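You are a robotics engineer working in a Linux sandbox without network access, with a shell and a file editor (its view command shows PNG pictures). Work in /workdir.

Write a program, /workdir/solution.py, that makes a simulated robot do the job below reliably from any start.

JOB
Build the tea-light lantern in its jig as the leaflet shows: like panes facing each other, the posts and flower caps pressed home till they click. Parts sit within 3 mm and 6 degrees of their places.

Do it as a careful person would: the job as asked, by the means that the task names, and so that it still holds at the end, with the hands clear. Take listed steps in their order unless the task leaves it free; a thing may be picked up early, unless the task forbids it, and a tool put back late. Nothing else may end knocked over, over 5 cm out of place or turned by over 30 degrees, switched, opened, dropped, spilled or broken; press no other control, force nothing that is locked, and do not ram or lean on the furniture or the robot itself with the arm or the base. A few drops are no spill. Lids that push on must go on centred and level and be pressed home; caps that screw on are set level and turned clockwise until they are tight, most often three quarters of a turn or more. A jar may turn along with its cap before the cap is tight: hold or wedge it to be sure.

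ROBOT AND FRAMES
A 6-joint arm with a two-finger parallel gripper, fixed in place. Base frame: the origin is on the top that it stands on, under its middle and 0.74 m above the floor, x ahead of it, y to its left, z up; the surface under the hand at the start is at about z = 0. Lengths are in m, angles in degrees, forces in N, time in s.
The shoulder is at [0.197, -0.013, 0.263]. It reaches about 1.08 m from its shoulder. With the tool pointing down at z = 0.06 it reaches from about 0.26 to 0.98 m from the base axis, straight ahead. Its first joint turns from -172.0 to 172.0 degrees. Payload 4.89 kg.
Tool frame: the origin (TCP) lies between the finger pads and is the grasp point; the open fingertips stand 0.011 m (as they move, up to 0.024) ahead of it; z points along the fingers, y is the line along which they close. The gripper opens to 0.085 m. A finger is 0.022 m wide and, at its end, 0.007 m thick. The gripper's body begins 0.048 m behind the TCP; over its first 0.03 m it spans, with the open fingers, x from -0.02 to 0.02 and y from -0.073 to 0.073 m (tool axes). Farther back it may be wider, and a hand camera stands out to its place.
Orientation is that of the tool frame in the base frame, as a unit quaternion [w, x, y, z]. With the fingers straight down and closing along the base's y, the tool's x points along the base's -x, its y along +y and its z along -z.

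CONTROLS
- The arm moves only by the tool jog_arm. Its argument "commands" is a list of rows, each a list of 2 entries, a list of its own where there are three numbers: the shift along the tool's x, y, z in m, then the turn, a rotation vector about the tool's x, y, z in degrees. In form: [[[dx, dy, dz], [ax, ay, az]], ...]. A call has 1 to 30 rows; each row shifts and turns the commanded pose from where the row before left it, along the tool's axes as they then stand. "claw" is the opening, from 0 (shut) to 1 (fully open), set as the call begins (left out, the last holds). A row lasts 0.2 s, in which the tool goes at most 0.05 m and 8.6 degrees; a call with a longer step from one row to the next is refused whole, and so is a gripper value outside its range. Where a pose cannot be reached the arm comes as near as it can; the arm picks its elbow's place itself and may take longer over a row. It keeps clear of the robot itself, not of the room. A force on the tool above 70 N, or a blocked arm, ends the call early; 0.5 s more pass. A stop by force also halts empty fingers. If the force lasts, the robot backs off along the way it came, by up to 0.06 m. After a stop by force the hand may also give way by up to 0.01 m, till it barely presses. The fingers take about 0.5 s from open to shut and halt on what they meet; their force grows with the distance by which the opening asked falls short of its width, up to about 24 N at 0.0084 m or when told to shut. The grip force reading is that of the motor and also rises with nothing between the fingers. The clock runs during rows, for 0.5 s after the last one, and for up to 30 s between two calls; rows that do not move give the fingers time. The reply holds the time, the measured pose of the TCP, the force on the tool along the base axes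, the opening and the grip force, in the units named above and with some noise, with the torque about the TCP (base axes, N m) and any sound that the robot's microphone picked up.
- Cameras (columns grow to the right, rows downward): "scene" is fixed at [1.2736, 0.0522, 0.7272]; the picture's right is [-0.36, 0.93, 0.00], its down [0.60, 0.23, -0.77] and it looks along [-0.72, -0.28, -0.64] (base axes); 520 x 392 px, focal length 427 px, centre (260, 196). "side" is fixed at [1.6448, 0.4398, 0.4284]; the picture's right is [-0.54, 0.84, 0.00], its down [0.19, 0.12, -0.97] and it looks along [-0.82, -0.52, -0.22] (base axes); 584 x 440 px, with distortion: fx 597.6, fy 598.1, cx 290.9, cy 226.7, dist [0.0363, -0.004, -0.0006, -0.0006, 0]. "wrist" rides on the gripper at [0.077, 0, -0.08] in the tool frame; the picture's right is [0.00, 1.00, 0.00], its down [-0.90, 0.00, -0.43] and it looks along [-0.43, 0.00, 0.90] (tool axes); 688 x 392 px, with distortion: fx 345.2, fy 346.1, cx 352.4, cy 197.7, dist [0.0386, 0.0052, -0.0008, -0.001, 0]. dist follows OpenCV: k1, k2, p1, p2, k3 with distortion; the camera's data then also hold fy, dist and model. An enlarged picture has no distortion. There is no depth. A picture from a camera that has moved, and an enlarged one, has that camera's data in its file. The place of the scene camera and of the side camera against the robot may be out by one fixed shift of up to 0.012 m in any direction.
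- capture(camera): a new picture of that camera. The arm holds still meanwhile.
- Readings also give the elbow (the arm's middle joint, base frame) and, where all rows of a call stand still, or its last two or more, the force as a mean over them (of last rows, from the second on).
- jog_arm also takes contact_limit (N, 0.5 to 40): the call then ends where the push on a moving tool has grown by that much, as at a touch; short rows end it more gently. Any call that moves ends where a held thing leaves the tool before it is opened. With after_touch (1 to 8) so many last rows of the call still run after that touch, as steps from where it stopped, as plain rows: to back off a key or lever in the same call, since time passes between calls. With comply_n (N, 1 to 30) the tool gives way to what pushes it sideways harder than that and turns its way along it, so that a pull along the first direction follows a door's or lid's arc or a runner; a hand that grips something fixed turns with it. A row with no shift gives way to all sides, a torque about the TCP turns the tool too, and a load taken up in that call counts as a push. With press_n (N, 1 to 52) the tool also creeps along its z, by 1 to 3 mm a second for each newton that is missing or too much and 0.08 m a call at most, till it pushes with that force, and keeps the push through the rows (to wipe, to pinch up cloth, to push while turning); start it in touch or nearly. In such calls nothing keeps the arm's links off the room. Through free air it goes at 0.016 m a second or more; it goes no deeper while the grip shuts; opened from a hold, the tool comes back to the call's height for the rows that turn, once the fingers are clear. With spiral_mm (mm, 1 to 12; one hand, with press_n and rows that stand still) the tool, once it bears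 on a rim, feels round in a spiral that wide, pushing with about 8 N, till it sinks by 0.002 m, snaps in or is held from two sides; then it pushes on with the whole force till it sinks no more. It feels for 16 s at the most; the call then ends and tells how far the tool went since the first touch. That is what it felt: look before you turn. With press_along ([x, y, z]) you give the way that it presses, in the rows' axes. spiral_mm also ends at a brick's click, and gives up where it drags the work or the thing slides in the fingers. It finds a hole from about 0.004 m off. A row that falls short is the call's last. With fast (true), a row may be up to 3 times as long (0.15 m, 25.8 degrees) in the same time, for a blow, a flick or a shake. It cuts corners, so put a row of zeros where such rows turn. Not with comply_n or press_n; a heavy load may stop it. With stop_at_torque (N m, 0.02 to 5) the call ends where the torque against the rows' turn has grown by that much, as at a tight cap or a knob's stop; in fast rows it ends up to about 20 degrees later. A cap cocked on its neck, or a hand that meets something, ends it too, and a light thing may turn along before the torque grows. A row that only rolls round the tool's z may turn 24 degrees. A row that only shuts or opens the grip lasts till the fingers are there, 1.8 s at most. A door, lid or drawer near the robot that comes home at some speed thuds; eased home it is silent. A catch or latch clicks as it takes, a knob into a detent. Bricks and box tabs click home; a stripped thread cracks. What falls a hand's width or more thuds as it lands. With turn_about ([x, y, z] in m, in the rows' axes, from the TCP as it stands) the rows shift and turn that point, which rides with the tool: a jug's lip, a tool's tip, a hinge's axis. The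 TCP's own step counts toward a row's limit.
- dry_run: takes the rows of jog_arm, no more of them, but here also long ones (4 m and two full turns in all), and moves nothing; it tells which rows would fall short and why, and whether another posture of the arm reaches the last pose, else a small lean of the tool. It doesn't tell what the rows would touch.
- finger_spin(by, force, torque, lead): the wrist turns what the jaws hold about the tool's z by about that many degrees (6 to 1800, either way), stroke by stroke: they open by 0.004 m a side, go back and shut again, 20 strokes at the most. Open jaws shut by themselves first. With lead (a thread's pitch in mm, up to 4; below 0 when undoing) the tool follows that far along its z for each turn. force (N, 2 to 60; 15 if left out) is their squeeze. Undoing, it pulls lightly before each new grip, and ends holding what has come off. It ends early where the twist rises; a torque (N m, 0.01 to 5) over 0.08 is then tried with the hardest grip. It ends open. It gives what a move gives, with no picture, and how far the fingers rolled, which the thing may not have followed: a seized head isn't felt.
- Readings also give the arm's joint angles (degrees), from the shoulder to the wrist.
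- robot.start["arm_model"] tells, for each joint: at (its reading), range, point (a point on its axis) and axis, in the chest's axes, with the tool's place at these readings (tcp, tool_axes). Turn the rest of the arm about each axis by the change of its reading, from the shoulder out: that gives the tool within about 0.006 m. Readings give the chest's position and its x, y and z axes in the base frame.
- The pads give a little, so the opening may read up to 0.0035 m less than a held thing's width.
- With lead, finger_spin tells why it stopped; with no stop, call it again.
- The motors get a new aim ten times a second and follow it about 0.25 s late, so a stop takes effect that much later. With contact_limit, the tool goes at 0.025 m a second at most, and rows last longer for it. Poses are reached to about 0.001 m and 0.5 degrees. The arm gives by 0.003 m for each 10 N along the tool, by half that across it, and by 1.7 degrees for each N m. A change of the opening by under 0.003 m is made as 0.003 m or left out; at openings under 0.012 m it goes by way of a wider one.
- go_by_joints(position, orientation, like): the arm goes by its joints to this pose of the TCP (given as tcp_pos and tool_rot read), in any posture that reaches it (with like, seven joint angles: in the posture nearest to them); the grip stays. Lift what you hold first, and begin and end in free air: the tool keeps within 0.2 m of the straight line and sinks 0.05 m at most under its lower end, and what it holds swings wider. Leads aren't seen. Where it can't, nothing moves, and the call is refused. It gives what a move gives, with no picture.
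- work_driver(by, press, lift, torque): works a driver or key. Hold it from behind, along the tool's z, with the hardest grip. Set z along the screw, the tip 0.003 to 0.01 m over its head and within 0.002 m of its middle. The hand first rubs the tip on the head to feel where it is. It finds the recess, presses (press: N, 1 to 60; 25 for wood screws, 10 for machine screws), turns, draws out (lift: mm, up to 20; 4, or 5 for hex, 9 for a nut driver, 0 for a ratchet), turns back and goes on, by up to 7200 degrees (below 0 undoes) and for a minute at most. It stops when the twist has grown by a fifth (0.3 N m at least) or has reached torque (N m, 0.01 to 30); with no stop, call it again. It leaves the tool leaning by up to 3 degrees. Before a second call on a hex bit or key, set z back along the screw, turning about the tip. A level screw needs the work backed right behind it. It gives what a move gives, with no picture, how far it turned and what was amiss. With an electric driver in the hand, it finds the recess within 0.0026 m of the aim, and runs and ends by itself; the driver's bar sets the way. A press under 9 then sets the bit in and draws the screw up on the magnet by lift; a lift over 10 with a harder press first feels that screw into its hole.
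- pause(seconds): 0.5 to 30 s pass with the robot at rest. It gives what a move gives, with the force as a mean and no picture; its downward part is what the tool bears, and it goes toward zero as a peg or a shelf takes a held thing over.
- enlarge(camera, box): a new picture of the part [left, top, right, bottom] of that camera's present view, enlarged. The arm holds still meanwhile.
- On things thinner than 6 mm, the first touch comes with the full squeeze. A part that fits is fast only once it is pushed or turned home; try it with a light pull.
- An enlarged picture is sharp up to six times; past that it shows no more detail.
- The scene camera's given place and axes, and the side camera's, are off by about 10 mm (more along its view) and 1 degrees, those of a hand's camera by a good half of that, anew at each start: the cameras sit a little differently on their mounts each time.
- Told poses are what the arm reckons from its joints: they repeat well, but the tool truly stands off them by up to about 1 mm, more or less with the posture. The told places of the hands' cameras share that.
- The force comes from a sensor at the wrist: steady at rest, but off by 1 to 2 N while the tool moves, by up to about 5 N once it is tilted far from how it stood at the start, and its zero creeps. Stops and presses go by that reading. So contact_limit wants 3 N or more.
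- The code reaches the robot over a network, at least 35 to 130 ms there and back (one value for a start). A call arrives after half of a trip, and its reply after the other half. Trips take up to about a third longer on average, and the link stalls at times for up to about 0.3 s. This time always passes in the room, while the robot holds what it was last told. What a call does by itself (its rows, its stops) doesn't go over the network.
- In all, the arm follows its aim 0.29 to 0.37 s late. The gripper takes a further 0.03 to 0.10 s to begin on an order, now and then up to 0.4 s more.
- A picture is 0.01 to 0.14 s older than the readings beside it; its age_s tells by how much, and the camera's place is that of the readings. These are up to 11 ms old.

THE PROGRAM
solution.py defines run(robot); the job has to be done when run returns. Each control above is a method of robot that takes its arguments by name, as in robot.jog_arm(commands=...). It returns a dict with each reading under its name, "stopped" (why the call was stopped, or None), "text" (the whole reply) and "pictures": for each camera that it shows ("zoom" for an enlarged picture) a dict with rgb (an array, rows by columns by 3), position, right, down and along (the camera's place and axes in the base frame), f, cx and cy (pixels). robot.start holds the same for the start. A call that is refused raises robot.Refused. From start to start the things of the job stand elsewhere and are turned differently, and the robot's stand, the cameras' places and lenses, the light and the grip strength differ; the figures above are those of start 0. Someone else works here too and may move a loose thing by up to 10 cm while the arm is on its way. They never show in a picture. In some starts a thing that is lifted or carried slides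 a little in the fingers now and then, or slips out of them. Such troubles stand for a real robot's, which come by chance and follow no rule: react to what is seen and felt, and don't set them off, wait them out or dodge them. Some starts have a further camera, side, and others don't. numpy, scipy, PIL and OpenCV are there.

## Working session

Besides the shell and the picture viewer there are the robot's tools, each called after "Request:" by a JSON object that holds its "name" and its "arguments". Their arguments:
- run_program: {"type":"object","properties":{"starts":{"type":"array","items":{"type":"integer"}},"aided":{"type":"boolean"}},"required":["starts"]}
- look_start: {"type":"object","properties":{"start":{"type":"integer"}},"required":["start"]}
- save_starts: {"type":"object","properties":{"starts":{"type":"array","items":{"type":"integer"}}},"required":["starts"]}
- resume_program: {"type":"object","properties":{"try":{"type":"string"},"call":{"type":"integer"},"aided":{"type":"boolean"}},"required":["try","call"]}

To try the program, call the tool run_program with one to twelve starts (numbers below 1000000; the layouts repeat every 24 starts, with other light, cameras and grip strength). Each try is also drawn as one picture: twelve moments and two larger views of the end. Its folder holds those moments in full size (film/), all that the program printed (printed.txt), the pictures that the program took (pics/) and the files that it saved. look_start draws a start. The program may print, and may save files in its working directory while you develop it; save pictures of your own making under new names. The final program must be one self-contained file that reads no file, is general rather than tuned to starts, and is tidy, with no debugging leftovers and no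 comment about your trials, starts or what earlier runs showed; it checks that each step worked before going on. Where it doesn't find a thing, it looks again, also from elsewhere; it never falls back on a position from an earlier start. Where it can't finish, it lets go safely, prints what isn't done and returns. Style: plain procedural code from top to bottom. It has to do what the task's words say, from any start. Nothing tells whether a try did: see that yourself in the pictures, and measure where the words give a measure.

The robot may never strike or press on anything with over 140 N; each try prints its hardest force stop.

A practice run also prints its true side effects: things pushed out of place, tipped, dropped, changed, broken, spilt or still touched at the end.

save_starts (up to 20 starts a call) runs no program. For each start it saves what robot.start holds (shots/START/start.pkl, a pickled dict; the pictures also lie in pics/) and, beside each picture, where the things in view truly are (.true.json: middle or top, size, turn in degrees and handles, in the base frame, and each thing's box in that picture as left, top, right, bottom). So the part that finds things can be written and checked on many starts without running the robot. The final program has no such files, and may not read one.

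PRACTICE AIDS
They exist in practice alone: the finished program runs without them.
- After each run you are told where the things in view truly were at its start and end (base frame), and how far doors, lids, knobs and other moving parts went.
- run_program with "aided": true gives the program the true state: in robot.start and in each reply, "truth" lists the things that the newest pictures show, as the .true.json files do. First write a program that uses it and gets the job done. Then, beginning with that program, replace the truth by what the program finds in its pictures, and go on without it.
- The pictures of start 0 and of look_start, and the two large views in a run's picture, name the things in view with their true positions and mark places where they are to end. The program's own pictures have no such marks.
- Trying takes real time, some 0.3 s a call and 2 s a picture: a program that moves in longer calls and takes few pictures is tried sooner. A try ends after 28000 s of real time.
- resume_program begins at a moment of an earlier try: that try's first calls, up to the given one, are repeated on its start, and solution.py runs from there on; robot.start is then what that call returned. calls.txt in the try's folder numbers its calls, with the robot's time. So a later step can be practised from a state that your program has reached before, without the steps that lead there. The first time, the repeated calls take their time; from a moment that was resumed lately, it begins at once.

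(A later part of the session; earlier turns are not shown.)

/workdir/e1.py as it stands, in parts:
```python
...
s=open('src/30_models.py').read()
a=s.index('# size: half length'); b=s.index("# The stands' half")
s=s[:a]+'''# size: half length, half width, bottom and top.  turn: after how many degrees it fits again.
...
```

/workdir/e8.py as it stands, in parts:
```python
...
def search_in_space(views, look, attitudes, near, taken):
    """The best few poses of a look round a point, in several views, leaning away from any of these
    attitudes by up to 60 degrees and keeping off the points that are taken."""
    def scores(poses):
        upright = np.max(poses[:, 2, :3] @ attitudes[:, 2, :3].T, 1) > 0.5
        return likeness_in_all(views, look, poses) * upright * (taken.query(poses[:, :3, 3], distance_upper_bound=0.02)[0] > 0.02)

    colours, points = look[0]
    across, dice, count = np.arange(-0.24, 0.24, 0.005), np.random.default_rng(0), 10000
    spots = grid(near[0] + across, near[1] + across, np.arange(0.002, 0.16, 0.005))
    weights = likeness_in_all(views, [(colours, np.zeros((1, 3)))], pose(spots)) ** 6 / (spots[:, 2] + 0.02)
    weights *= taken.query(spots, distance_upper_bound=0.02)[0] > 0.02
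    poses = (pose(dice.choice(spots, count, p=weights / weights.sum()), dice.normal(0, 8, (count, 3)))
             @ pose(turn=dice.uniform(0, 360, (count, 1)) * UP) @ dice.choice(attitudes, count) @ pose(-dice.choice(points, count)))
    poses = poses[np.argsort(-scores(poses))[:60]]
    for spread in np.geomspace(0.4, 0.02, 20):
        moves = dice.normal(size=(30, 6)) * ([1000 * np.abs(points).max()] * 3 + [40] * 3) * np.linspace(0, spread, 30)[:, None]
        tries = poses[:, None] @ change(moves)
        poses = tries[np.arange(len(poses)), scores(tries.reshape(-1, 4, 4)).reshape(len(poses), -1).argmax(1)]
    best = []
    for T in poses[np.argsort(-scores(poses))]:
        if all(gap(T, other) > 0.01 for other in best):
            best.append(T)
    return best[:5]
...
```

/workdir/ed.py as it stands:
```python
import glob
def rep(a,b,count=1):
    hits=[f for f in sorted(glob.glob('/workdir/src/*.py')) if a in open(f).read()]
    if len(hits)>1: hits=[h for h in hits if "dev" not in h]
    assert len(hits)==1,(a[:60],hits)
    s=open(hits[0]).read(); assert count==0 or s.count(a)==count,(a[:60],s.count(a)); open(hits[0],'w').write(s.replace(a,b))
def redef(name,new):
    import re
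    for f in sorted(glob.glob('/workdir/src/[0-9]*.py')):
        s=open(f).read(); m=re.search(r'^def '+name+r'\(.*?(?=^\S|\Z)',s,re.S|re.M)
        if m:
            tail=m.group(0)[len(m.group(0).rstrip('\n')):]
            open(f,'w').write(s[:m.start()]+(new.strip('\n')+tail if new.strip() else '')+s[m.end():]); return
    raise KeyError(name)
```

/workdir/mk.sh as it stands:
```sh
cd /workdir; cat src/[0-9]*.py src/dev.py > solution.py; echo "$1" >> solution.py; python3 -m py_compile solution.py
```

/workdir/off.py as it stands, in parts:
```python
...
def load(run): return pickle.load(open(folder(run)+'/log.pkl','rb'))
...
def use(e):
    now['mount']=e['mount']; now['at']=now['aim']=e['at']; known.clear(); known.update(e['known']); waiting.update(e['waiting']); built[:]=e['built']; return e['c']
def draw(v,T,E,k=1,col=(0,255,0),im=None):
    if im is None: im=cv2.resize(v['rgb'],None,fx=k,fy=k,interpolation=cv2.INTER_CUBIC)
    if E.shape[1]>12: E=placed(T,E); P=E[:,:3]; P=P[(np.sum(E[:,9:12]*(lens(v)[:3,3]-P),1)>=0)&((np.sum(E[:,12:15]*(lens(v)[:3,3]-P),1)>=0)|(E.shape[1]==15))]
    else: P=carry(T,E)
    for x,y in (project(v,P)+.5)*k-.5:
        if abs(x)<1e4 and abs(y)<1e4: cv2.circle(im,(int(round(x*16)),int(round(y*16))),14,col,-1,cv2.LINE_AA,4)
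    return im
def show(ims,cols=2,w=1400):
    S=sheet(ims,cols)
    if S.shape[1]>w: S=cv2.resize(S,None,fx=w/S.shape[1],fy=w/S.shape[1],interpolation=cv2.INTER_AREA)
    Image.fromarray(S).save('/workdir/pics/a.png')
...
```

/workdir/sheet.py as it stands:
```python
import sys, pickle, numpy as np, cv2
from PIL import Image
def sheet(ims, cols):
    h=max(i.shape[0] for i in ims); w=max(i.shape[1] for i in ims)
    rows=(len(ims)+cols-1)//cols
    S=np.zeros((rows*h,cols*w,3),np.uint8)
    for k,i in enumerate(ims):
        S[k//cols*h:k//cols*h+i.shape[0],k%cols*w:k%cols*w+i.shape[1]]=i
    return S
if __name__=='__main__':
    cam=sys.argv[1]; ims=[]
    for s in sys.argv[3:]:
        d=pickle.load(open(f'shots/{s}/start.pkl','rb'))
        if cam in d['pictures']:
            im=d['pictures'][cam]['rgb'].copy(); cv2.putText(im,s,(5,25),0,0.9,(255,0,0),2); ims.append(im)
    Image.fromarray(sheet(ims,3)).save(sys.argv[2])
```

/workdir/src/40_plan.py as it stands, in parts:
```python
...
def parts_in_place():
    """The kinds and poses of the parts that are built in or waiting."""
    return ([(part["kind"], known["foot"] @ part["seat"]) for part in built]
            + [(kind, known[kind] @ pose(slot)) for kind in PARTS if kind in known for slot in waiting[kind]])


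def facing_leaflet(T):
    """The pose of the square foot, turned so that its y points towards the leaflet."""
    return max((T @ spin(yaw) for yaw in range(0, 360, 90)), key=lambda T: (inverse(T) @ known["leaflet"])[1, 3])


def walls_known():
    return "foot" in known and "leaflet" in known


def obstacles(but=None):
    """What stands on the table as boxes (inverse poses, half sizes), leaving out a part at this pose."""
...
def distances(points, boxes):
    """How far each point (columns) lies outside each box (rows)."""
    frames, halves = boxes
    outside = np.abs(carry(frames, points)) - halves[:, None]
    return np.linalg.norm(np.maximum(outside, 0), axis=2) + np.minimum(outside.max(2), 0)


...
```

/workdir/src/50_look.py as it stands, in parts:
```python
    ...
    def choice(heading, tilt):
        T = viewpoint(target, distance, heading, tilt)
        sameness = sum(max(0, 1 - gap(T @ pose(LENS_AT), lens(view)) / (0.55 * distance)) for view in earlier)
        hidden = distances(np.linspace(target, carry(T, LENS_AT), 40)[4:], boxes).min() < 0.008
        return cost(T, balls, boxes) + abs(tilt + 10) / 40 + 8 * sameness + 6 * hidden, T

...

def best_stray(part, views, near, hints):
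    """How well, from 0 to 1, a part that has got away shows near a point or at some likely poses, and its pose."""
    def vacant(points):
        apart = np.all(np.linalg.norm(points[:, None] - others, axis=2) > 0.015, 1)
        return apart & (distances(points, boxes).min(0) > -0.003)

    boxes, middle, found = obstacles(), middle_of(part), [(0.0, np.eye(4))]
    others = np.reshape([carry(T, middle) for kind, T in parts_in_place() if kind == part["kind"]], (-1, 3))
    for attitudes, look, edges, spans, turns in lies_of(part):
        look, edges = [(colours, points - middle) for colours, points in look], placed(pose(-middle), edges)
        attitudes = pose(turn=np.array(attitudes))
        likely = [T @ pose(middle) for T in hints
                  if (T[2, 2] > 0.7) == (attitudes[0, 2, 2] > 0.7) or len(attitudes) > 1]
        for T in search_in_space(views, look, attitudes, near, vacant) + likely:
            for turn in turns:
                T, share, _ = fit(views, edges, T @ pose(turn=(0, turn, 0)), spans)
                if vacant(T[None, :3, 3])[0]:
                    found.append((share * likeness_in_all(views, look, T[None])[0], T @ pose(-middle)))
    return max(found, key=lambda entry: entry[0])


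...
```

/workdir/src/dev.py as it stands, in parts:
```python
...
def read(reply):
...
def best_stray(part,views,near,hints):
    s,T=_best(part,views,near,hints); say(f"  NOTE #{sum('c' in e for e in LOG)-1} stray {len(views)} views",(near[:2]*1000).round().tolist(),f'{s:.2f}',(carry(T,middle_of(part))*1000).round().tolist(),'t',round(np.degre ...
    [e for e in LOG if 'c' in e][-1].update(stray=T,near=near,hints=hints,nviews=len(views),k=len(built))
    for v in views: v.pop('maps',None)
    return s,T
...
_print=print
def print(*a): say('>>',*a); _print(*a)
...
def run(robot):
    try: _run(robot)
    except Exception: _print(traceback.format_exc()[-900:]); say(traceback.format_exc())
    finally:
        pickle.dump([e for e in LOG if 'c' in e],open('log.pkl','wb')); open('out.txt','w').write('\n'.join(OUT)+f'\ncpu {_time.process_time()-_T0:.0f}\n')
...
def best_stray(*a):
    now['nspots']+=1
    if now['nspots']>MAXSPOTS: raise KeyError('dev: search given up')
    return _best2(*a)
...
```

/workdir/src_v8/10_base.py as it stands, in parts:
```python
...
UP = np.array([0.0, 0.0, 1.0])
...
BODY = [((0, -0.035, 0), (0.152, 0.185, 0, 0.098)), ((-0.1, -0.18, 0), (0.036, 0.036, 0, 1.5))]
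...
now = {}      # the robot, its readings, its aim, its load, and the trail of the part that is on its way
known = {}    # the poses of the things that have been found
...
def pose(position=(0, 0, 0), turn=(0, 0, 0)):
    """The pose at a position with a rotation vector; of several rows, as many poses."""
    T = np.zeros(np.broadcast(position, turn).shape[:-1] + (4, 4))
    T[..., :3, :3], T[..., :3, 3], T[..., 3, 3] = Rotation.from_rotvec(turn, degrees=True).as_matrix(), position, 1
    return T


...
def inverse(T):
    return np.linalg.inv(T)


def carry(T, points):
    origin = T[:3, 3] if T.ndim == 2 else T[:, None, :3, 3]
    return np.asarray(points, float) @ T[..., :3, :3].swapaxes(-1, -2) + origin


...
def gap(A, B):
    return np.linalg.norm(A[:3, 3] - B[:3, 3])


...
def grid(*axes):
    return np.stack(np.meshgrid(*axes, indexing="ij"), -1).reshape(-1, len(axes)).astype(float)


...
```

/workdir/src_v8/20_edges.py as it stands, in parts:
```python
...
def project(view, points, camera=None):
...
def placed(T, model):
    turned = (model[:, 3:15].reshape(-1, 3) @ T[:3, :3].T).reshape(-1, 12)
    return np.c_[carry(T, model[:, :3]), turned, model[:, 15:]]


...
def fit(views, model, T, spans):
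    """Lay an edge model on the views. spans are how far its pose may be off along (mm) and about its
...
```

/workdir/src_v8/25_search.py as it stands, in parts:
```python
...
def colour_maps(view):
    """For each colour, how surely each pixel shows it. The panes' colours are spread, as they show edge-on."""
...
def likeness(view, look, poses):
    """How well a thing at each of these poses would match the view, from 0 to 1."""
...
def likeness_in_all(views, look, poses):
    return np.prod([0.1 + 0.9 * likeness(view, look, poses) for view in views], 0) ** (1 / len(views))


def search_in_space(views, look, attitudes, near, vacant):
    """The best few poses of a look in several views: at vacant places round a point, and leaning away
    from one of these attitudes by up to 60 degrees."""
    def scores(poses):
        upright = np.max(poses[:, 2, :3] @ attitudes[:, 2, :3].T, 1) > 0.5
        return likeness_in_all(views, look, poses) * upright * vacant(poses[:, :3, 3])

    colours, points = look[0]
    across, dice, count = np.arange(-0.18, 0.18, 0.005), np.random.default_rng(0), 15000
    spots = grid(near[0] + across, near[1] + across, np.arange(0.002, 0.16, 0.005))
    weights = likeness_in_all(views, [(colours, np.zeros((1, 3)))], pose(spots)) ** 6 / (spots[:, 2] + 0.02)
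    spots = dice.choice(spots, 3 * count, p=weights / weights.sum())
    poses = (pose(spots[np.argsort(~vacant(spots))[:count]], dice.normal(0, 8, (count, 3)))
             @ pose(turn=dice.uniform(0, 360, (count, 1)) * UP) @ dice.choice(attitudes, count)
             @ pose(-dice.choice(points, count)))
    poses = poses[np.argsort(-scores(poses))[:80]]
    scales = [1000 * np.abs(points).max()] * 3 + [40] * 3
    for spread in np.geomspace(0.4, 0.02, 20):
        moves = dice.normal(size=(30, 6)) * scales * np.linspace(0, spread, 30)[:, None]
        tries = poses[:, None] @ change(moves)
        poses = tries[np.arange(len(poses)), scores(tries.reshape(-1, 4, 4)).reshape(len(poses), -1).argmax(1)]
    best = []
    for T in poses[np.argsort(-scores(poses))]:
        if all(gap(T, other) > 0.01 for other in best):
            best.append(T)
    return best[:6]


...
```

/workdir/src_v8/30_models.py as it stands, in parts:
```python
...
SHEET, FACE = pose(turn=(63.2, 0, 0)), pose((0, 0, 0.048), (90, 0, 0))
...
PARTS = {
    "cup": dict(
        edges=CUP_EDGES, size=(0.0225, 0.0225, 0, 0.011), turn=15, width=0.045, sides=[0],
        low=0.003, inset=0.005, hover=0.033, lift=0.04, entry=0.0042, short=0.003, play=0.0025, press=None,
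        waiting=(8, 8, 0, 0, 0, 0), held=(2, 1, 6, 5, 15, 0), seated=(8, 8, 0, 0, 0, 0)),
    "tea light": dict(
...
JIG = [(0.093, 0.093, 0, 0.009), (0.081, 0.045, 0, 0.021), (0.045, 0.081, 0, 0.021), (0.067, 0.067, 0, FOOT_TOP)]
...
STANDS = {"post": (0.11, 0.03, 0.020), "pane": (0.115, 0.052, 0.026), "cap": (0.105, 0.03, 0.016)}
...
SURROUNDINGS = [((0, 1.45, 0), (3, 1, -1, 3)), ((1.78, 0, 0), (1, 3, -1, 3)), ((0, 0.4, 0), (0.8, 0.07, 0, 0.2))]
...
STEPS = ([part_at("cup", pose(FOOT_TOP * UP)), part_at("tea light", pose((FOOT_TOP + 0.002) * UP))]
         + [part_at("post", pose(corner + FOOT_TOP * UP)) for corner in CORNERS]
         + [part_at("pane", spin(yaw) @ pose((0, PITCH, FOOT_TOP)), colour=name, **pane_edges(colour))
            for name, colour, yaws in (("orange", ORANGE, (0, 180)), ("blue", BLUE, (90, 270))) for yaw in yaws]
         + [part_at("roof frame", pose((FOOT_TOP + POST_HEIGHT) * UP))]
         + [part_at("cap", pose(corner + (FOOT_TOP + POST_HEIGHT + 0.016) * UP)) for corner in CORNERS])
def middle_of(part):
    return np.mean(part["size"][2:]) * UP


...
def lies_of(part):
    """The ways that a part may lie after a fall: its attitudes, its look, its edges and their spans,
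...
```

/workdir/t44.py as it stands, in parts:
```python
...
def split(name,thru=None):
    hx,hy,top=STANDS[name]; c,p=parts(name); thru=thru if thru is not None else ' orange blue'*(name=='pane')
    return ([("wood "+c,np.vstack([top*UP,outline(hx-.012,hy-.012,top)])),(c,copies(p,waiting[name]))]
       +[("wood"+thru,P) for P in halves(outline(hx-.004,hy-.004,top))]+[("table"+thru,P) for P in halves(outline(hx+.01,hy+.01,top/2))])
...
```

```bash
cd /workdir; cat > rep2.py <<'E'
import sys,re,glob
for d in sorted(glob.glob(f'/workdir/runs/{int(sys.argv[1]):03d}_start*')):
    if len(sys.argv)>2 and d.split('start')[1] not in sys.argv[2:]: continue
    print('==',d.split('/')[-1])
    for l in open(d+'/out.txt').read().split('\n'):
        if 'NOTE' in l or '>>' in l or 'Error' in l or 'left the tool' in l: print(re.sub(r'\.0\b','',re.sub(r' +',' ',l.replace(', ',',').replace('NOTE','')))[:130])
E
python3 rep2.py 68
```

```text
== 068_start158
 plan {2: 0.89298934352949}
 143 >> The post: DEV drop.
 166 #31 stray 3 views [320,-627] 0.54 [362,-678,15] t 96 | true-est [0.8,-0.6,1.3] t96
 192 #34 stray 3 views [362,-678] 0.49 [362,-678,14] t 96 | true-est [0.3,0.5,0.8] t96
 192 grip [ 359. -631.] tilt 0 low 0.002 roll 10 stretch 0.658 room [ 6. 26. 28.]
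 217 >> The post: it has to be put down and taken anew.
 249 #38 stray 3 views [51,-684] 0.55 [54,-683,9] t 90 | true-est [0.3,-0.4,0.8] t90
 275 #41 stray 3 views [54,-683] 0.60 [54,-682,9] t 90 | true-est [-0.1,0.2,0.8] t90
 275 grip [ 95. -659.] tilt -45 low 0.002 roll 28 stretch 0.713 room [ 4. 72. 92.]
 297 >> The post: it has to be put down and taken anew.
 328 #45 stray 3 views [24,-618] 0.45 [15,-634,59] t 0 | true-est [1.4,-0.1,0.8] t0
 359 #48 stray 3 views [15,-634] 0.50 [15,-634,59] t 0 | true-est [1.2,-0.1,0.8] t0
 359 grip [ 15. -634.] tilt 10 low 0.061 roll 108 stretch 0.548 room [16. 74. 84.]
 413 >> The lantern is built.
== 068_start159
 plan {2: 0.8423923339895034}
 115 >> The post: DEV drop.
 136 #29 stray 3 views [450,-289] 0.60 [442,-345,14] t 84 | true-est [-1.8,0.2,-0.4] t83
 164 #32 stray 3 views [442,-345] 0.67 [443,-345,16] t 83 | true-est [-0.5,-0.1,-0.6] t83
 164 grip [ 415. -307.] tilt -35 low 0.002 roll -10 stretch 0.56 room [ 8. 9. 12.]
 189 >> The post: it has to be put down and taken anew.
 220 #36 stray 3 views [687,-53] 0.47 [706,-53,59] t 0 | true-est [-1,0.3,1] t0
 245 #39 stray 3 views [706,-53] 0.59 [706,-53,60] t 0 | true-est [0.2,1,0.1] t0
 245 grip [706. -53.] tilt 0 low 0.061 roll -16 stretch 0.539 room [ 74. 145. 171.]
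 296 >> The lantern is built.
== 068_start160
 plan {2: 0.7905126163207741}
 122 >> The post: DEV drop.
 143 #28 stray 3 views [508,207] 0.62 [480,123,10] t 89 | true-est [-1.1,-0,-0.1] t90
 172 #31 stray 3 views [480,123] 0.62 [480,123,10] t 90 | true-est [-0.9,-0.3,-0.2] t90
 172 grip [441. 150.] tilt -45 low 0.002 roll 16 stretch 0.489 room [ 4. 5. 10.]
 199 >> The post: it has to be put down and taken anew.
 231 #35 stray 3 views [420,457] 0.45 [438,456,60] t 0 | true-est [0.3,0.8,0.2] t0
 254 #38 stray 3 views [438,456] 0.50 [438,456,60] t 0 | true-est [-0.4,-0.8,0.4] t0
 254 grip [438. 456.] tilt 0 low 0.061 roll 38 stretch 0.482 room [ 74. 136. 149.]
 300 >> The lantern is built.
== 068_start161
 plan {5: 0.9504494399164127}
 215 >> The post: DEV drop.
 234 #46 stray 3 views [516,157] 0.22 [651,138,2] t 89 | true-est [-72.1,29.5,41.4] t0
 258 #49 stray 3 views [651,138] 0.22 [637,117,25] t 117 | true-est [-63.2,-22.6,15.9] t0
 284 #52 stray 3 views [360,-59] 0.24 [445,-64,2] t 108 | true-est [76.1,-51.3,137] t78
 309 #55 stray 3 views [445,-64] 0.18 [442,-57,23] t 93 | true-est [8.1,-47.2,-151.7] t78
 340 #58 stray 3 views [390,187] 0.20 [497,214,-2] t 91 | true-est [47.5,-73,93.5] t0
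 368 #61 stray 3 views [497,214] 0.26 [506,220,-1] t 86 | true-est [75.4,-22.4,88.8] t0
 395 #64 stray 3 views [590,-13] 0.20 [583,110,90] t 5 | true-est [12.8,1.3,-14.5] t0
 if now['nspots']>MAXSPOTS: raise KeyError('dev: search given up')
KeyError: 'dev: search given up'
== 068_start162
 plan {4: 0.8802475896692944}
 200 >> The post: DEV drop.
 219 #42 stray 3 views [210,-560] 0.37 [176,-545,23] t 105 | true-est [-0.4,-0.9,2.6] t74
 244 #45 stray 3 views [176,-545] 0.53 [174,-544,24] t 74 | true-est [-0.7,-0.6,-0.3] t74
 244 grip [ 133. -524.] tilt -45 low 0.002 roll -57 stretch 0.551 room [15. 15. 18.]
 269 >> The post: it has to be put down and taken anew.
 303 #49 stray 3 views [15,-550] 0.44 [5,-566,60] t 0 | true-est [-0.2,-0.8,-0.2] t0
 331 #52 stray 3 views [5,-566] 0.50 [6,-566,60] t 0 | true-est [-0.8,0,0.1] t0
 331 grip [ 6. -566.] tilt 20 low 0.061 roll 110 stretch 0.499 room [ 21. 75. 128.]
 384 >> The lantern is built.
== 068_start163
 plan {2: 0.8481462467336938}
 122 >> The post: DEV drop.
 142 #30 stray 3 views [519,139] 0.29 [648,132,14] t 89 | true-est [-42.3,169.8,15.8] t110
 168 #33 stray 3 views [648,132] 0.26 [637,123,1] t 105 | true-est [-7.9,-174.6,-31.3] t110
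 192 #36 stray 3 views [383,151] 0.29 [542,128,22] t 91 | true-est [-12.9,-93.3,-101.2] t110
 216 #39 stray 3 views [542,128] 0.30 [546,125,24] t 90 | true-est [4.1,91.7,-107.9] t110
 241 #42 stray 3 views [589,-13] 0.22 [557,101,2] t 81 | true-est [-30.1,103.6,128.6] t110
 267 #45 stray 3 views [557,101] 0.21 [560,92,10] t 102 | true-est [14.5,111.5,-136.2] t110
 292 #48 stray 3 views [389,-13] 0.23 [539,133,20] t 74 | true-est [24.8,84.9,-99.9] t110
 if now['nspots']>MAXSPOTS: raise KeyError('dev: search given up')
KeyError: 'dev: search given up'
```

```bash
cd /workdir; cat off.py | head -50; python3 - <<'E'
import pickle,cv2,numpy as np
ims=[]
for s,n in((161,46),(163,30)):
    L=pickle.load(open(f'runs/068_start{s}/log.pkl','rb'))
    ims.append(np.hstack([cv2.resize(np.asarray(e['c']['rgb'])[...,::-1],(516,294),interpolation=cv2.INTER_AREA) for e in L[n-2:n+1]]))
cv2.imwrite('pics/a.png',np.vstack(ims))
E
```

```text
import glob,sys,pickle
exec(''.join(open(f).read() for f in sorted(glob.glob('/workdir/src/[0-9]*.py'))))
now['table']={}
from sheet import sheet
from PIL import Image
def folder(run):
    r,_,s=str(run).partition('s'); return glob.glob(f'/workdir/runs/{int(r):03d}_start{s or chr(42)}')[0]
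def load(run): return pickle.load(open(folder(run)+'/log.pkl','rb'))
def ps(T): return f"{(T[:3,3]*1000).round(2).tolist()} {turn_of(T).round(2).tolist()}"
def use(e):
    now['mount']=e['mount']; now['at']=now['aim']=e['at']; known.clear(); known.update(e['known']); waiting.update(e['waiting']); built[:]=e['built']; return e['c']
def draw(v,T,E,k=1,col=(0,255,0),im=None):
    if im is None: im=cv2.resize(v['rgb'],None,fx=k,fy=k,interpolation=cv2.INTER_CUBIC)
    if E.shape[1]>12: E=placed(T,E); P=E[:,:3]; P=P[(np.sum(E[:,9:12]*(lens(v)[:3,3]-P),1)>=0)&((np.sum(E[:,12:15]*(lens(v)[:3,3]-P),1)>=0)|(E.shape[1]==15))]
    else: P=carry(T,E)
    for x,y in (project(v,P)+.5)*k-.5:
        if abs(x)<1e4 and abs(y)<1e4: cv2.circle(im,(int(round(x*16)),int(round(y*16))),14,col,-1,cv2.LINE_AA,4)
    return im
def show(ims,cols=2,w=1400):
    S=sheet(ims,cols)
    if S.shape[1]>w: S=cv2.resize(S,None,fx=w/S.shape[1],fy=w/S.shape[1],interpolation=cv2.INTER_AREA)
    Image.fromarray(S).save('/workdir/pics/a.png')
def dims(V,make,p0,T,free='xyc',reaches=(.002,.001,.0007)):
    p=np.array(p0,float); ax=['xyzabc'.index(c) for c in free]
    for reach in reaches:
        F=[find_edges(v,lens(v),placed(T,make(*p)),reach) for v in V]
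        def mv(x):
            c=np.zeros(6); c[ax]=x[:len(ax)]; return T@pose(c[:3]/1000,c[3:]),p+x[len(ax):]/1000
        def f(x):
            M,q=mv(x); E=make(*q)
            return np.concatenate([np.sum((project(v,carry(M,E[r,:3]))-px)*a,1)/sc*1000 for v,(r,px,a,sc,_) in zip(V,F)]+[.01*x])
        r=least_squares(f,np.zeros(len(ax)+len(p)),loss='cauchy',f_scale=.2); T,p=mv(r.x)
    return T,(p*1000).round(2),np.mean(abs(r.fun)<.3).round(2)
def pic(e,tag=''):
    v=use(e); im=draw(v,e['found'],e['model']) if 'found' in e else v['rgb'].copy()
    cv2.putText(im,f"{tag} {e['tag']}",(5,20),0,0.6,(255,0,0),2); return im
if __name__=='__main__':
    ims=[]; cols=int(sys.argv[1])
    for a in sys.argv[2:]:
        if ':' in a: r,a=a.split(':'); L=load(r)
        ims.append(pic(L[int(a)],f'{r}:{a}'))
    show(ims,cols)
```

View /workdir/pics/a.png

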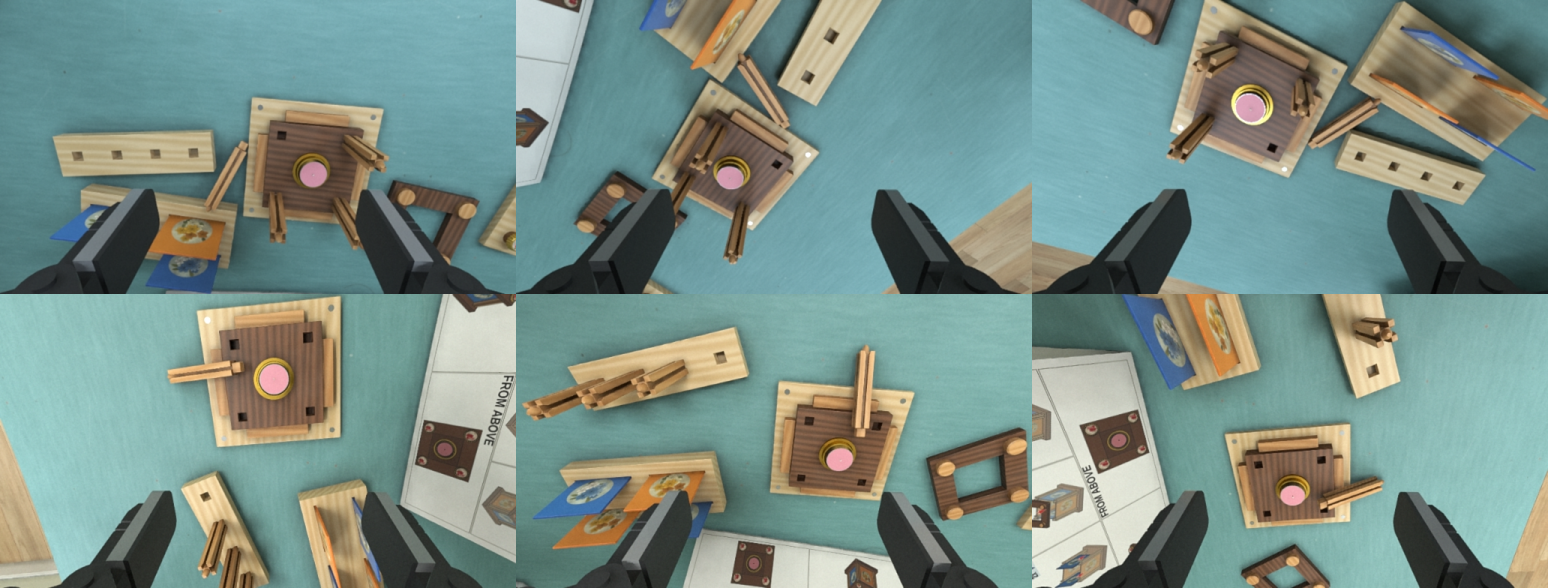

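```bash
cd /workdir; cat > t70.py <<'E'
from off import *
import time
def case(run,n):
    L=load(run); e=L[n]; use(e); now['table'].clear()
    colour_maps(dict(L[0]['c'])); views=[dict(x['c']) for x in L[n-e['nviews']+1:n+1]]
    return e,views,STEPS[e['step']]
if __name__=='__main__':
  for a in sys.argv[1:]:
    run,n=a.split(':'); e,views,part=case(run,int(n))
    tr=[t for t in e['truth'] if part['kind'].split()[0] in t['name'] and 'stand' not in t['name'] and t['tilt']>5]; print(a,[(t['centre'],t['tilt'],t['yaw']) for t in tr]); c=np.array(tr[0]['centre'])
    boxes, middle = obstacles(), middle_of(part)
    others = np.reshape([carry(T, middle) for kind, T in parts_in_place() if kind == part["kind"]], (-1, 3))
    def vacant(points):
        apart = np.all(np.linalg.norm(points[:, None] - others, axis=2) > 0.015, 1)
        return apart & (distances(points, boxes).min(0) > -0.003)
    print(' vacant',vacant(c[None]),distances(c[None],boxes).min())
    for attitudes, look, edges, spans, turns in lies_of(part):
        look, edges = [(colours, points - middle) for colours, points in look], placed(pose(-middle), edges); attitudes = pose(turn=np.array(attitudes))
        g=grid(range(0,360,4),[tr[0]['tilt']]); P=pose(c)@pose(turn=g[:,:1]*UP)@pose(turn=g[:,1:]*[0,1,0]); s=likeness_in_all(views,look,P); T0=P[s.argmax()]
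        print(' at truth',s.max().round(2),[[likeness(v,[p],T0[None])[0].round(2).item() for p in look] for v in views],'fit',[round(fit(views,edges,T0@pose(turn=(0,t,0)),spans)[1],2).item() for t in turns])
        R=search_in_space(views, look, attitudes, e['near'], vacant)
        print('   found',[(round(1000*np.linalg.norm(T[:3,3]-c)),likeness_in_all(views,look,T[None])[0].round(2).item(),round(float(fit(views,edges,T,spans)[1]),2)) for T in R])
E
python3 t70.py 68s161:46 68s163:30
```

```text
68s161:46 [([0.52, 0.082, 0.019], 78, -69.0)]
 vacant [ True] 0.019000000000000017
 at truth 0.69 [[0.85, 0.57, 0.98, 0.94], [0.67, 0.23, 0.97, 0.98], [0.39, 0.31, 0.79, 0.97]] fit [0.6, 0.6]
   found [(104, 0.73, 0.27), (85, 0.73, 0.2), (109, 0.73, 0.27), (108, 0.72, 0.19), (108, 0.72, 0.23), (139, 0.72, 0.23)]
 at truth 0.69 [[0.85, 0.57, 0.98, 0.94], [0.67, 0.23, 0.97, 0.98], [0.39, 0.31, 0.79, 0.97]] fit [0.6, 0.51, 0.51]
   found [(128, 0.74, 0.24), (131, 0.73, 0.3), (137, 0.73, 0.25), (133, 0.72, 0.24), (58, 0.72, 0.26), (144, 0.72, 0.27)]
 at truth 0.71 [[0.89, 0.86, 0.76, 0.52], [0.93, 0.78, 0.6, 0.52], [0.93, 0.59, 0.51, 0.52]] fit [0.6, 0.51, 0.51]
   found [(98, 0.74, 0.25), (96, 0.73, 0.27), (0, 0.73, 0.6), (183, 0.73, 0.29), (143, 0.73, 0.24), (14, 0.73, 0.39)]
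68s163:30 [([0.535, 0.266, 0.026], 110, 135.0)]
 vacant [ True] 0.014235436036286325
 at truth 0.64 [[0.82, 0.31, 0.98, 0.98], [0.41, 0.31, 0.79, 0.95], [0.41, 0.29, 0.8, 0.98]] fit [0.82, 0.82]
   found [(174, 0.74, 0.23), (170, 0.74, 0.25), (173, 0.73, 0.27), (156, 0.71, 0.23), (124, 0.71, 0.26), (144, 0.71, 0.21)]
 at truth 0.64 [[0.82, 0.31, 0.98, 0.98], [0.41, 0.31, 0.79, 0.95], [0.41, 0.29, 0.8, 0.98]] fit [0.82, 0.49, 0.49]
   found [(174, 0.78, 0.27), (177, 0.77, 0.35), (179, 0.77, 0.26), (171, 0.77, 0.3), (166, 0.76, 0.26), (123, 0.75, 0.31)]
 at truth 0.67 [[0.92, 0.86, 0.61, 0.54], [0.93, 0.77, 0.33, 0.52], [0.93, 0.73, 0.34, 0.53]] fit [0.82, 0.48, 0.48]
   found [(273, 0.77, 0.24), (262, 0.76, 0.34), (164, 0.74, 0.28), (177, 0.74, 0.29), (264, 0.74, 0.21), (132, 0.73, 0.31)]
```

```bash
cd /workdir; cat > t71.py <<'E'
"""re-run best_stray on logged cases"""
from t70 import *
import off,re
from multiprocessing import Pool
def one(a):
    run,n=a; e,views,part=case(run,n)
    s,T=best_stray(part,views,e['near'],e['hints']); c=carry(T,middle_of(part))
    tr=[t for t in e['truth'] or [] if part['kind'].split()[0] in t['name'] and 'stand' not in t['name']]
    oth=[carry(U,middle_of(part)) for k,U in parts_in_place() if k==part['kind']]
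    tr=[t for t in tr if all(np.linalg.norm(t['centre']-o)>.015 for o in oth)]
    d=lambda p:round(1000*min([np.linalg.norm(t['centre']-p) for t in tr],default=.999))
    return f"{run}:{n} {part['kind'][:4]} near{d(e['near'])} old{d(carry(e['stray'],middle_of(part)))} new{d(c)} {s:.2f}"
if __name__=='__main__':
    jobs=[]
    for r in sys.argv[1:]:
        for f in sorted(glob.glob(f'runs/{int(r):03d}_start*/log.pkl')):
            run=f"{r}s{f.split('start')[1].split('/')[0]}"; jobs+=[(run,n) for n,e in enumerate(load(run)) if 'stray' in e]
    with Pool(2) as p: print('; '.join(p.map(one,jobs,1)))
E
python3 - <<'E'
from ed import *
rep('''    def vacant(points):
        apart = np.all(np.linalg.norm(points[:, None] - others, axis=2) > 0.015, 1)
        return apart & (distances(points, boxes).min(0) > -0.003)

    boxes, middle, found = obstacles(), middle_of(part), [(0.0, np.eye(4))]
''','''    def vacant(poses):
        points = carry(poses, core).reshape(-1, 3)
        apart = np.all(np.linalg.norm(points[:, None] - others, axis=2) > 0.015, 1)
        return np.all((apart & (distances(points, boxes).min(0) > margin)).reshape(len(poses), -1), 1)

    boxes, middle, found = obstacles(), middle_of(part), [(0.0, np.eye(4))]
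    core, margin = (grid([0], [0], [-0.035, 0, 0.035]), 0.004) if part["kind"] == "post" else ([(0, 0, 0)], -0.003)
''')
rep("if vacant(T[None, :3, 3])[0]:","if vacant(T[None])[0]:")
rep("* upright * vacant(poses[:, :3, 3])","* upright * vacant(poses)")
rep('''    spots = dice.choice(spots, 3 * count, p=weights / weights.sum())
    poses = (pose(spots[np.argsort(~vacant(spots))[:count]], dice.normal(0, 8, (count, 3)))
             @ pose(turn=dice.uniform(0, 360, (count, 1)) * UP) @ dice.choice(attitudes, count)
             @ pose(-dice.choice(points, count)))
''','''    poses = (pose(dice.choice(spots, count, p=weights / weights.sum()), dice.normal(0, 8, (count, 3)))
             @ pose(turn=dice.uniform(0, 360, (count, 1)) * UP) @ dice.choice(attitudes, count)
             @ pose(-dice.choice(points, count)))
    poses = poses[np.argsort(~vacant(poses))[:count // 3]]
''')
rep("np.random.default_rng(0), 15000","np.random.default_rng(0), 45000")
E
export OMP_NUM_THREADS=1; time python3 t71.py 68
```

```text
68s158:31 post near66 old2 new2 0.54; 68s158:34 post near2 old1 new1 0.49; 68s158:38 post near11 old1 new1 0.55; 68s158:41 post near1 old1 new1 0.60; 68s158:45 post near45 old2 new2 0.45; 68s158:48 post near2 old1 new1 0.50; 68s159:29 post near56 old2 new2 0.60; 68s159:32 post near2 old1 new1 0.67; 68s159:36 post near44 old1 new1 0.47; 68s159:39 post near1 old1 new1 0.59; 68s160:28 post near89 old1 new1 0.64; 68s160:31 post near1 old1 new1 0.62; 68s160:35 post near44 old1 new1 0.45; 68s160:38 post near1 old1 new1 0.50; 68s161:46 post near75 old144 new1 0.45; 68s161:49 post near144 old122 new144 0.21; 68s161:52 post near213 old165 new159 0.18; 68s161:55 post near165 old159 new175 0.21; 68s161:58 post near167 old136 new87 0.23; 68s161:61 post near136 old140 new105 0.20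; 68s161:64 post near118 old99 new90 0.19; 68s162:42 post near40 old3 new3 0.37; 68s162:45 post near3 old1 new1 0.53; 68s162:49 post near44 old1 new1 0.44; 68s162:52 post near1 old1 new1 0.50; 68s163:30 post near128 old176 new154 0.22; 68s163:33 post near176 old178 new165 0.23; 68s163:36 post near191 old138 new126 0.23; 68s163:39 post near138 old142 new164 0.30; 68s163:42 post near284 old168 new366 0.19; 68s163:45 post near168 old177 new176 0.24; 68s163:48 post near315 old133 new123 0.22
real	5m32.189s
user	10m4.669s
sys	0m26.802s
```

```bash
cd /workdir; cat > t72.py <<'E'
from t70 import *
run,n=sys.argv[1].split(':'); e,views,part=case(run,int(n))
_s=search_in_space; ims=[cv2.resize(v['rgb'],None,fx=1,fy=1) for v in views]; k=[0]
def search_in_space(views,look,att,near,vacant):
    R=_s(views,look,att,near,vacant); col=[(255,0,0),(0,255,0),(0,0,255)][k[0]%3]; k[0]+=1
    print([((T[:3,3]*1000).round().tolist(),round(np.degrees(np.arccos(T[2,2]))),likeness_in_all(views,look,T[None])[0].round(2).item()) for T in R])
    for T in R:
        for v,im in zip(views,ims): draw(v,T,look[0][1],col=col,im=im)
    return R
import off; off.search_in_space=search_in_space
print(best_stray(part,views,e['near'],e['hints'])[0]); show(ims,2)
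E
python3 t72.py 68s163:30
```

```text
[([562.0, 126.0, 61.0], 24, 0.7), ([552.0, 130.0, 57.0], 23, 0.69), ([533.0, 146.0, 60.0], 28, 0.69), ([544.0, 144.0, 66.0], 32, 0.68), ([525.0, 159.0, 58.0], 22, 0.67), ([626.0, 139.0, 60.0], 33, 0.66)]
[([530.0, 139.0, 31.0], 100, 0.75), ([540.0, 130.0, 26.0], 91, 0.74), ([631.0, 130.0, 34.0], 105, 0.73), ([640.0, 143.0, 32.0], 89, 0.73), ([638.0, 131.0, 26.0], 88, 0.72), ([629.0, 144.0, 42.0], 71, 0.71)]
[([512.0, 7.0, 31.0], 89, 0.74), ([452.0, -4.0, 46.0], 76, 0.71), ([529.0, 277.0, 32.0], 94, 0.71), ([530.0, 279.0, 21.0], 81, 0.7), ([503.0, 151.0, 16.0], 93, 0.7), ([501.0, 14.0, 41.0], 105, 0.7)]
0.22141040620375216
```

View /workdir/pics/a.png

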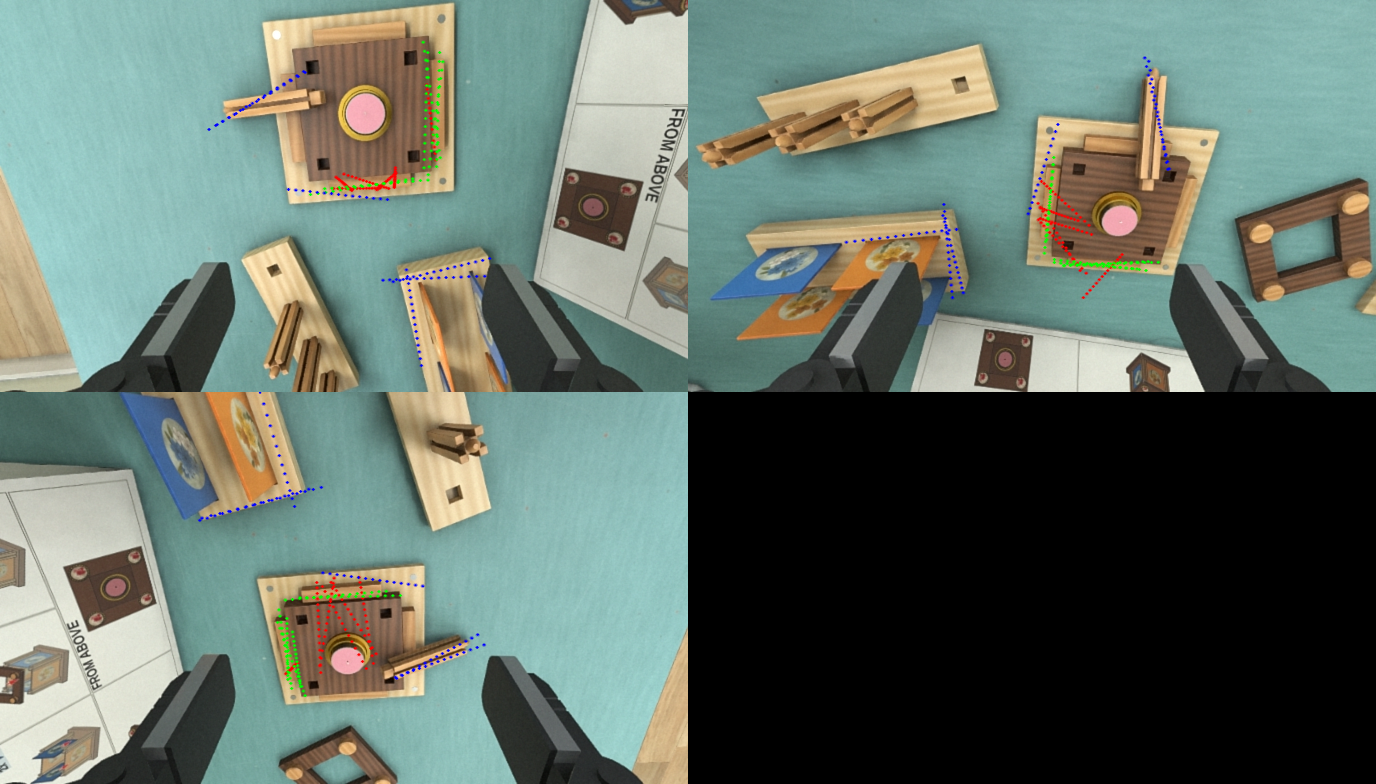

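```bash
cd /workdir; python3 - <<'E'
from ed import *
redef('obstacles','''
def things(but=None):
    """What stands on the table as poses and sizes, leaving out a part at this pose."""
    boxes = []
    for name, T in known.items():
        if name == "foot":
            boxes += [(T, size) for size in JIG]
        elif name == "leaflet":
            boxes += [(T @ SHEET @ pose((0, 0.15, 0)), (0.225, 0.16, -0.02, 0.008)),
                      (T @ pose((0, 0.14, 0)), (0.22, 0.06, 0, 0.14))]
        elif name in STANDS:
            boxes.append((T, (*STANDS[name][:2], 0, STANDS[name][2])))
    return boxes + [(T, PARTS[kind]["size"]) for kind, T in parts_in_place() if but is None or gap(T, but) > 0.001]


def obstacles(but=None):
    """The table, the robot's stand, the walls and the things as boxes (inverse poses, half sizes)."""
    boxes = [(np.eye(4), (3, 3, -1, 0))] + [(pose(middle), size) for middle, size in BODY]
    if walls_known():
        table = facing_leaflet(known["foot"])
        boxes += [(table @ pose(middle), size) for middle, size in SURROUNDINGS]
    boxes += things(but)
    return (np.array([inverse(T @ pose((low + high) / 2 * UP)) for T, (_, _, low, high) in boxes]),
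            np.array([(x, y, (high - low) / 2) for _, (x, y, low, high) in boxes]))
''')
rep('''def best_stray(part, views, near, hints):
''','''def without_woodwork(view):
    """The view with its light wood toned down where the things that are known account for it."""
    maps = colour_maps(view)
    weight = np.ones_like(maps["wood"])
    for T, size in things():
        x, y = np.add(size[:2], 0.002)
        corners = np.clip(project(view, carry(T, grid([-x, x], [-y, y], size[2:]))), -5000, 5000)
        cv2.fillConvexPoly(weight, cv2.convexHull(np.int32(corners)), 1 if size == JIG[-1] else 0.3)
    return dict(view, maps=dict(maps, post=maps["post"] * weight, wood=maps["wood"] * weight))


def best_stray(part, views, near, hints):
''')
rep("for T in search_in_space(views, look, attitudes, near, vacant) + likely:","for T in search_in_space([without_woodwork(view) for view in views], look, attitudes, near, vacant) + likely:")
E
python3 t72.py 68s163:30; python3 t72.py 68s161:46;  python3 t72.py 68s162:42
```

```text
[([567.0, 223.0, 70.0], 8, 0.65), ([576.0, 219.0, 68.0], 6, 0.64), ([565.0, 233.0, 70.0], 13, 0.63), ([564.0, 129.0, 58.0], 22, 0.63), ([570.0, 220.0, 82.0], 8, 0.62), ([554.0, 224.0, 65.0], 18, 0.62)]
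[([634.0, 147.0, 33.0], 88, 0.72), ([627.0, 140.0, 35.0], 93, 0.72), ([619.0, 132.0, 32.0], 90, 0.72), ([556.0, 131.0, 32.0], 90, 0.66), ([603.0, 117.0, 33.0], 92, 0.66), ([636.0, 225.0, 33.0], 87, 0.65)]
[([528.0, 271.0, 31.0], 125, 0.73), ([519.0, 279.0, 29.0], 134, 0.71), ([540.0, 258.0, 26.0], 98, 0.7), ([529.0, 281.0, 19.0], 103, 0.68), ([526.0, 268.0, 45.0], 121, 0.67), ([549.0, 277.0, 27.0], 97, 0.67)]
0.5512120688070421
[([522.0, 69.0, 47.0], 18, 0.63), ([530.0, 62.0, 44.0], 35, 0.62), ([531.0, 49.0, 39.0], 20, 0.62), ([520.0, 77.0, 40.0], 10, 0.6), ([610.0, 119.0, 66.0], 6, 0.6), ([535.0, 76.0, 55.0], 24, 0.59)]
[([520.0, 83.0, 25.0], 76, 0.74), ([522.0, 81.0, 14.0], 86, 0.7), ([525.0, 68.0, 30.0], 95, 0.67), ([631.0, 138.0, 32.0], 91, 0.63), ([623.0, 130.0, 32.0], 89, 0.63), ([644.0, 150.0, 34.0], 93, 0.62)]
[([520.0, 82.0, 24.0], 102, 0.82), ([519.0, 86.0, 13.0], 96, 0.78), ([515.0, 90.0, 38.0], 79, 0.77), ([512.0, 106.0, 16.0], 93, 0.69)]
0.4312028493545643
[([180.0, -545.0, 38.0], 18, 0.59), ([345.0, -570.0, 66.0], 5, 0.59), ([341.0, -572.0, 56.0], 32, 0.58), ([169.0, -529.0, 38.0], 23, 0.58), ([157.0, -533.0, 39.0], 12, 0.58), ([345.0, -559.0, 67.0], 6, 0.57)]
[([172.0, -544.0, 20.0], 72, 0.68), ([186.0, -551.0, 32.0], 83, 0.65), ([202.0, -556.0, 32.0], 103, 0.64), ([166.0, -538.0, 12.0], 80, 0.64), ([201.0, -541.0, 35.0], 114, 0.63), ([189.0, -542.0, 27.0], 102, 0.63)]
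[([158.0, -537.0, 18.0], 107, 0.78), ([166.0, -540.0, 23.0], 108, 0.76), ([160.0, -533.0, 30.0], 64, 0.75), ([170.0, -545.0, 33.0], 70, 0.75), ([144.0, -531.0, 17.0], 80, 0.71), ([178.0, -547.0, 41.0], 114, 0.71)]
0.4344837857551525
```

```bash
cd /workdir; python3 - <<'E'
s=open('src/dev.py').read()
s=s.replace("except Exception: _print(traceback.format_exc()[-900:]);","except Exception: _print(traceback.format_exc()[-(60 if 'dev:' in traceback.format_exc()[-60:] else 900):]);")
open('src/dev.py','w').write(s)
E
bash mk.sh "RANDOM=[[6,7,8,9]]; TRIES=8"
```

```text
(no output)
```

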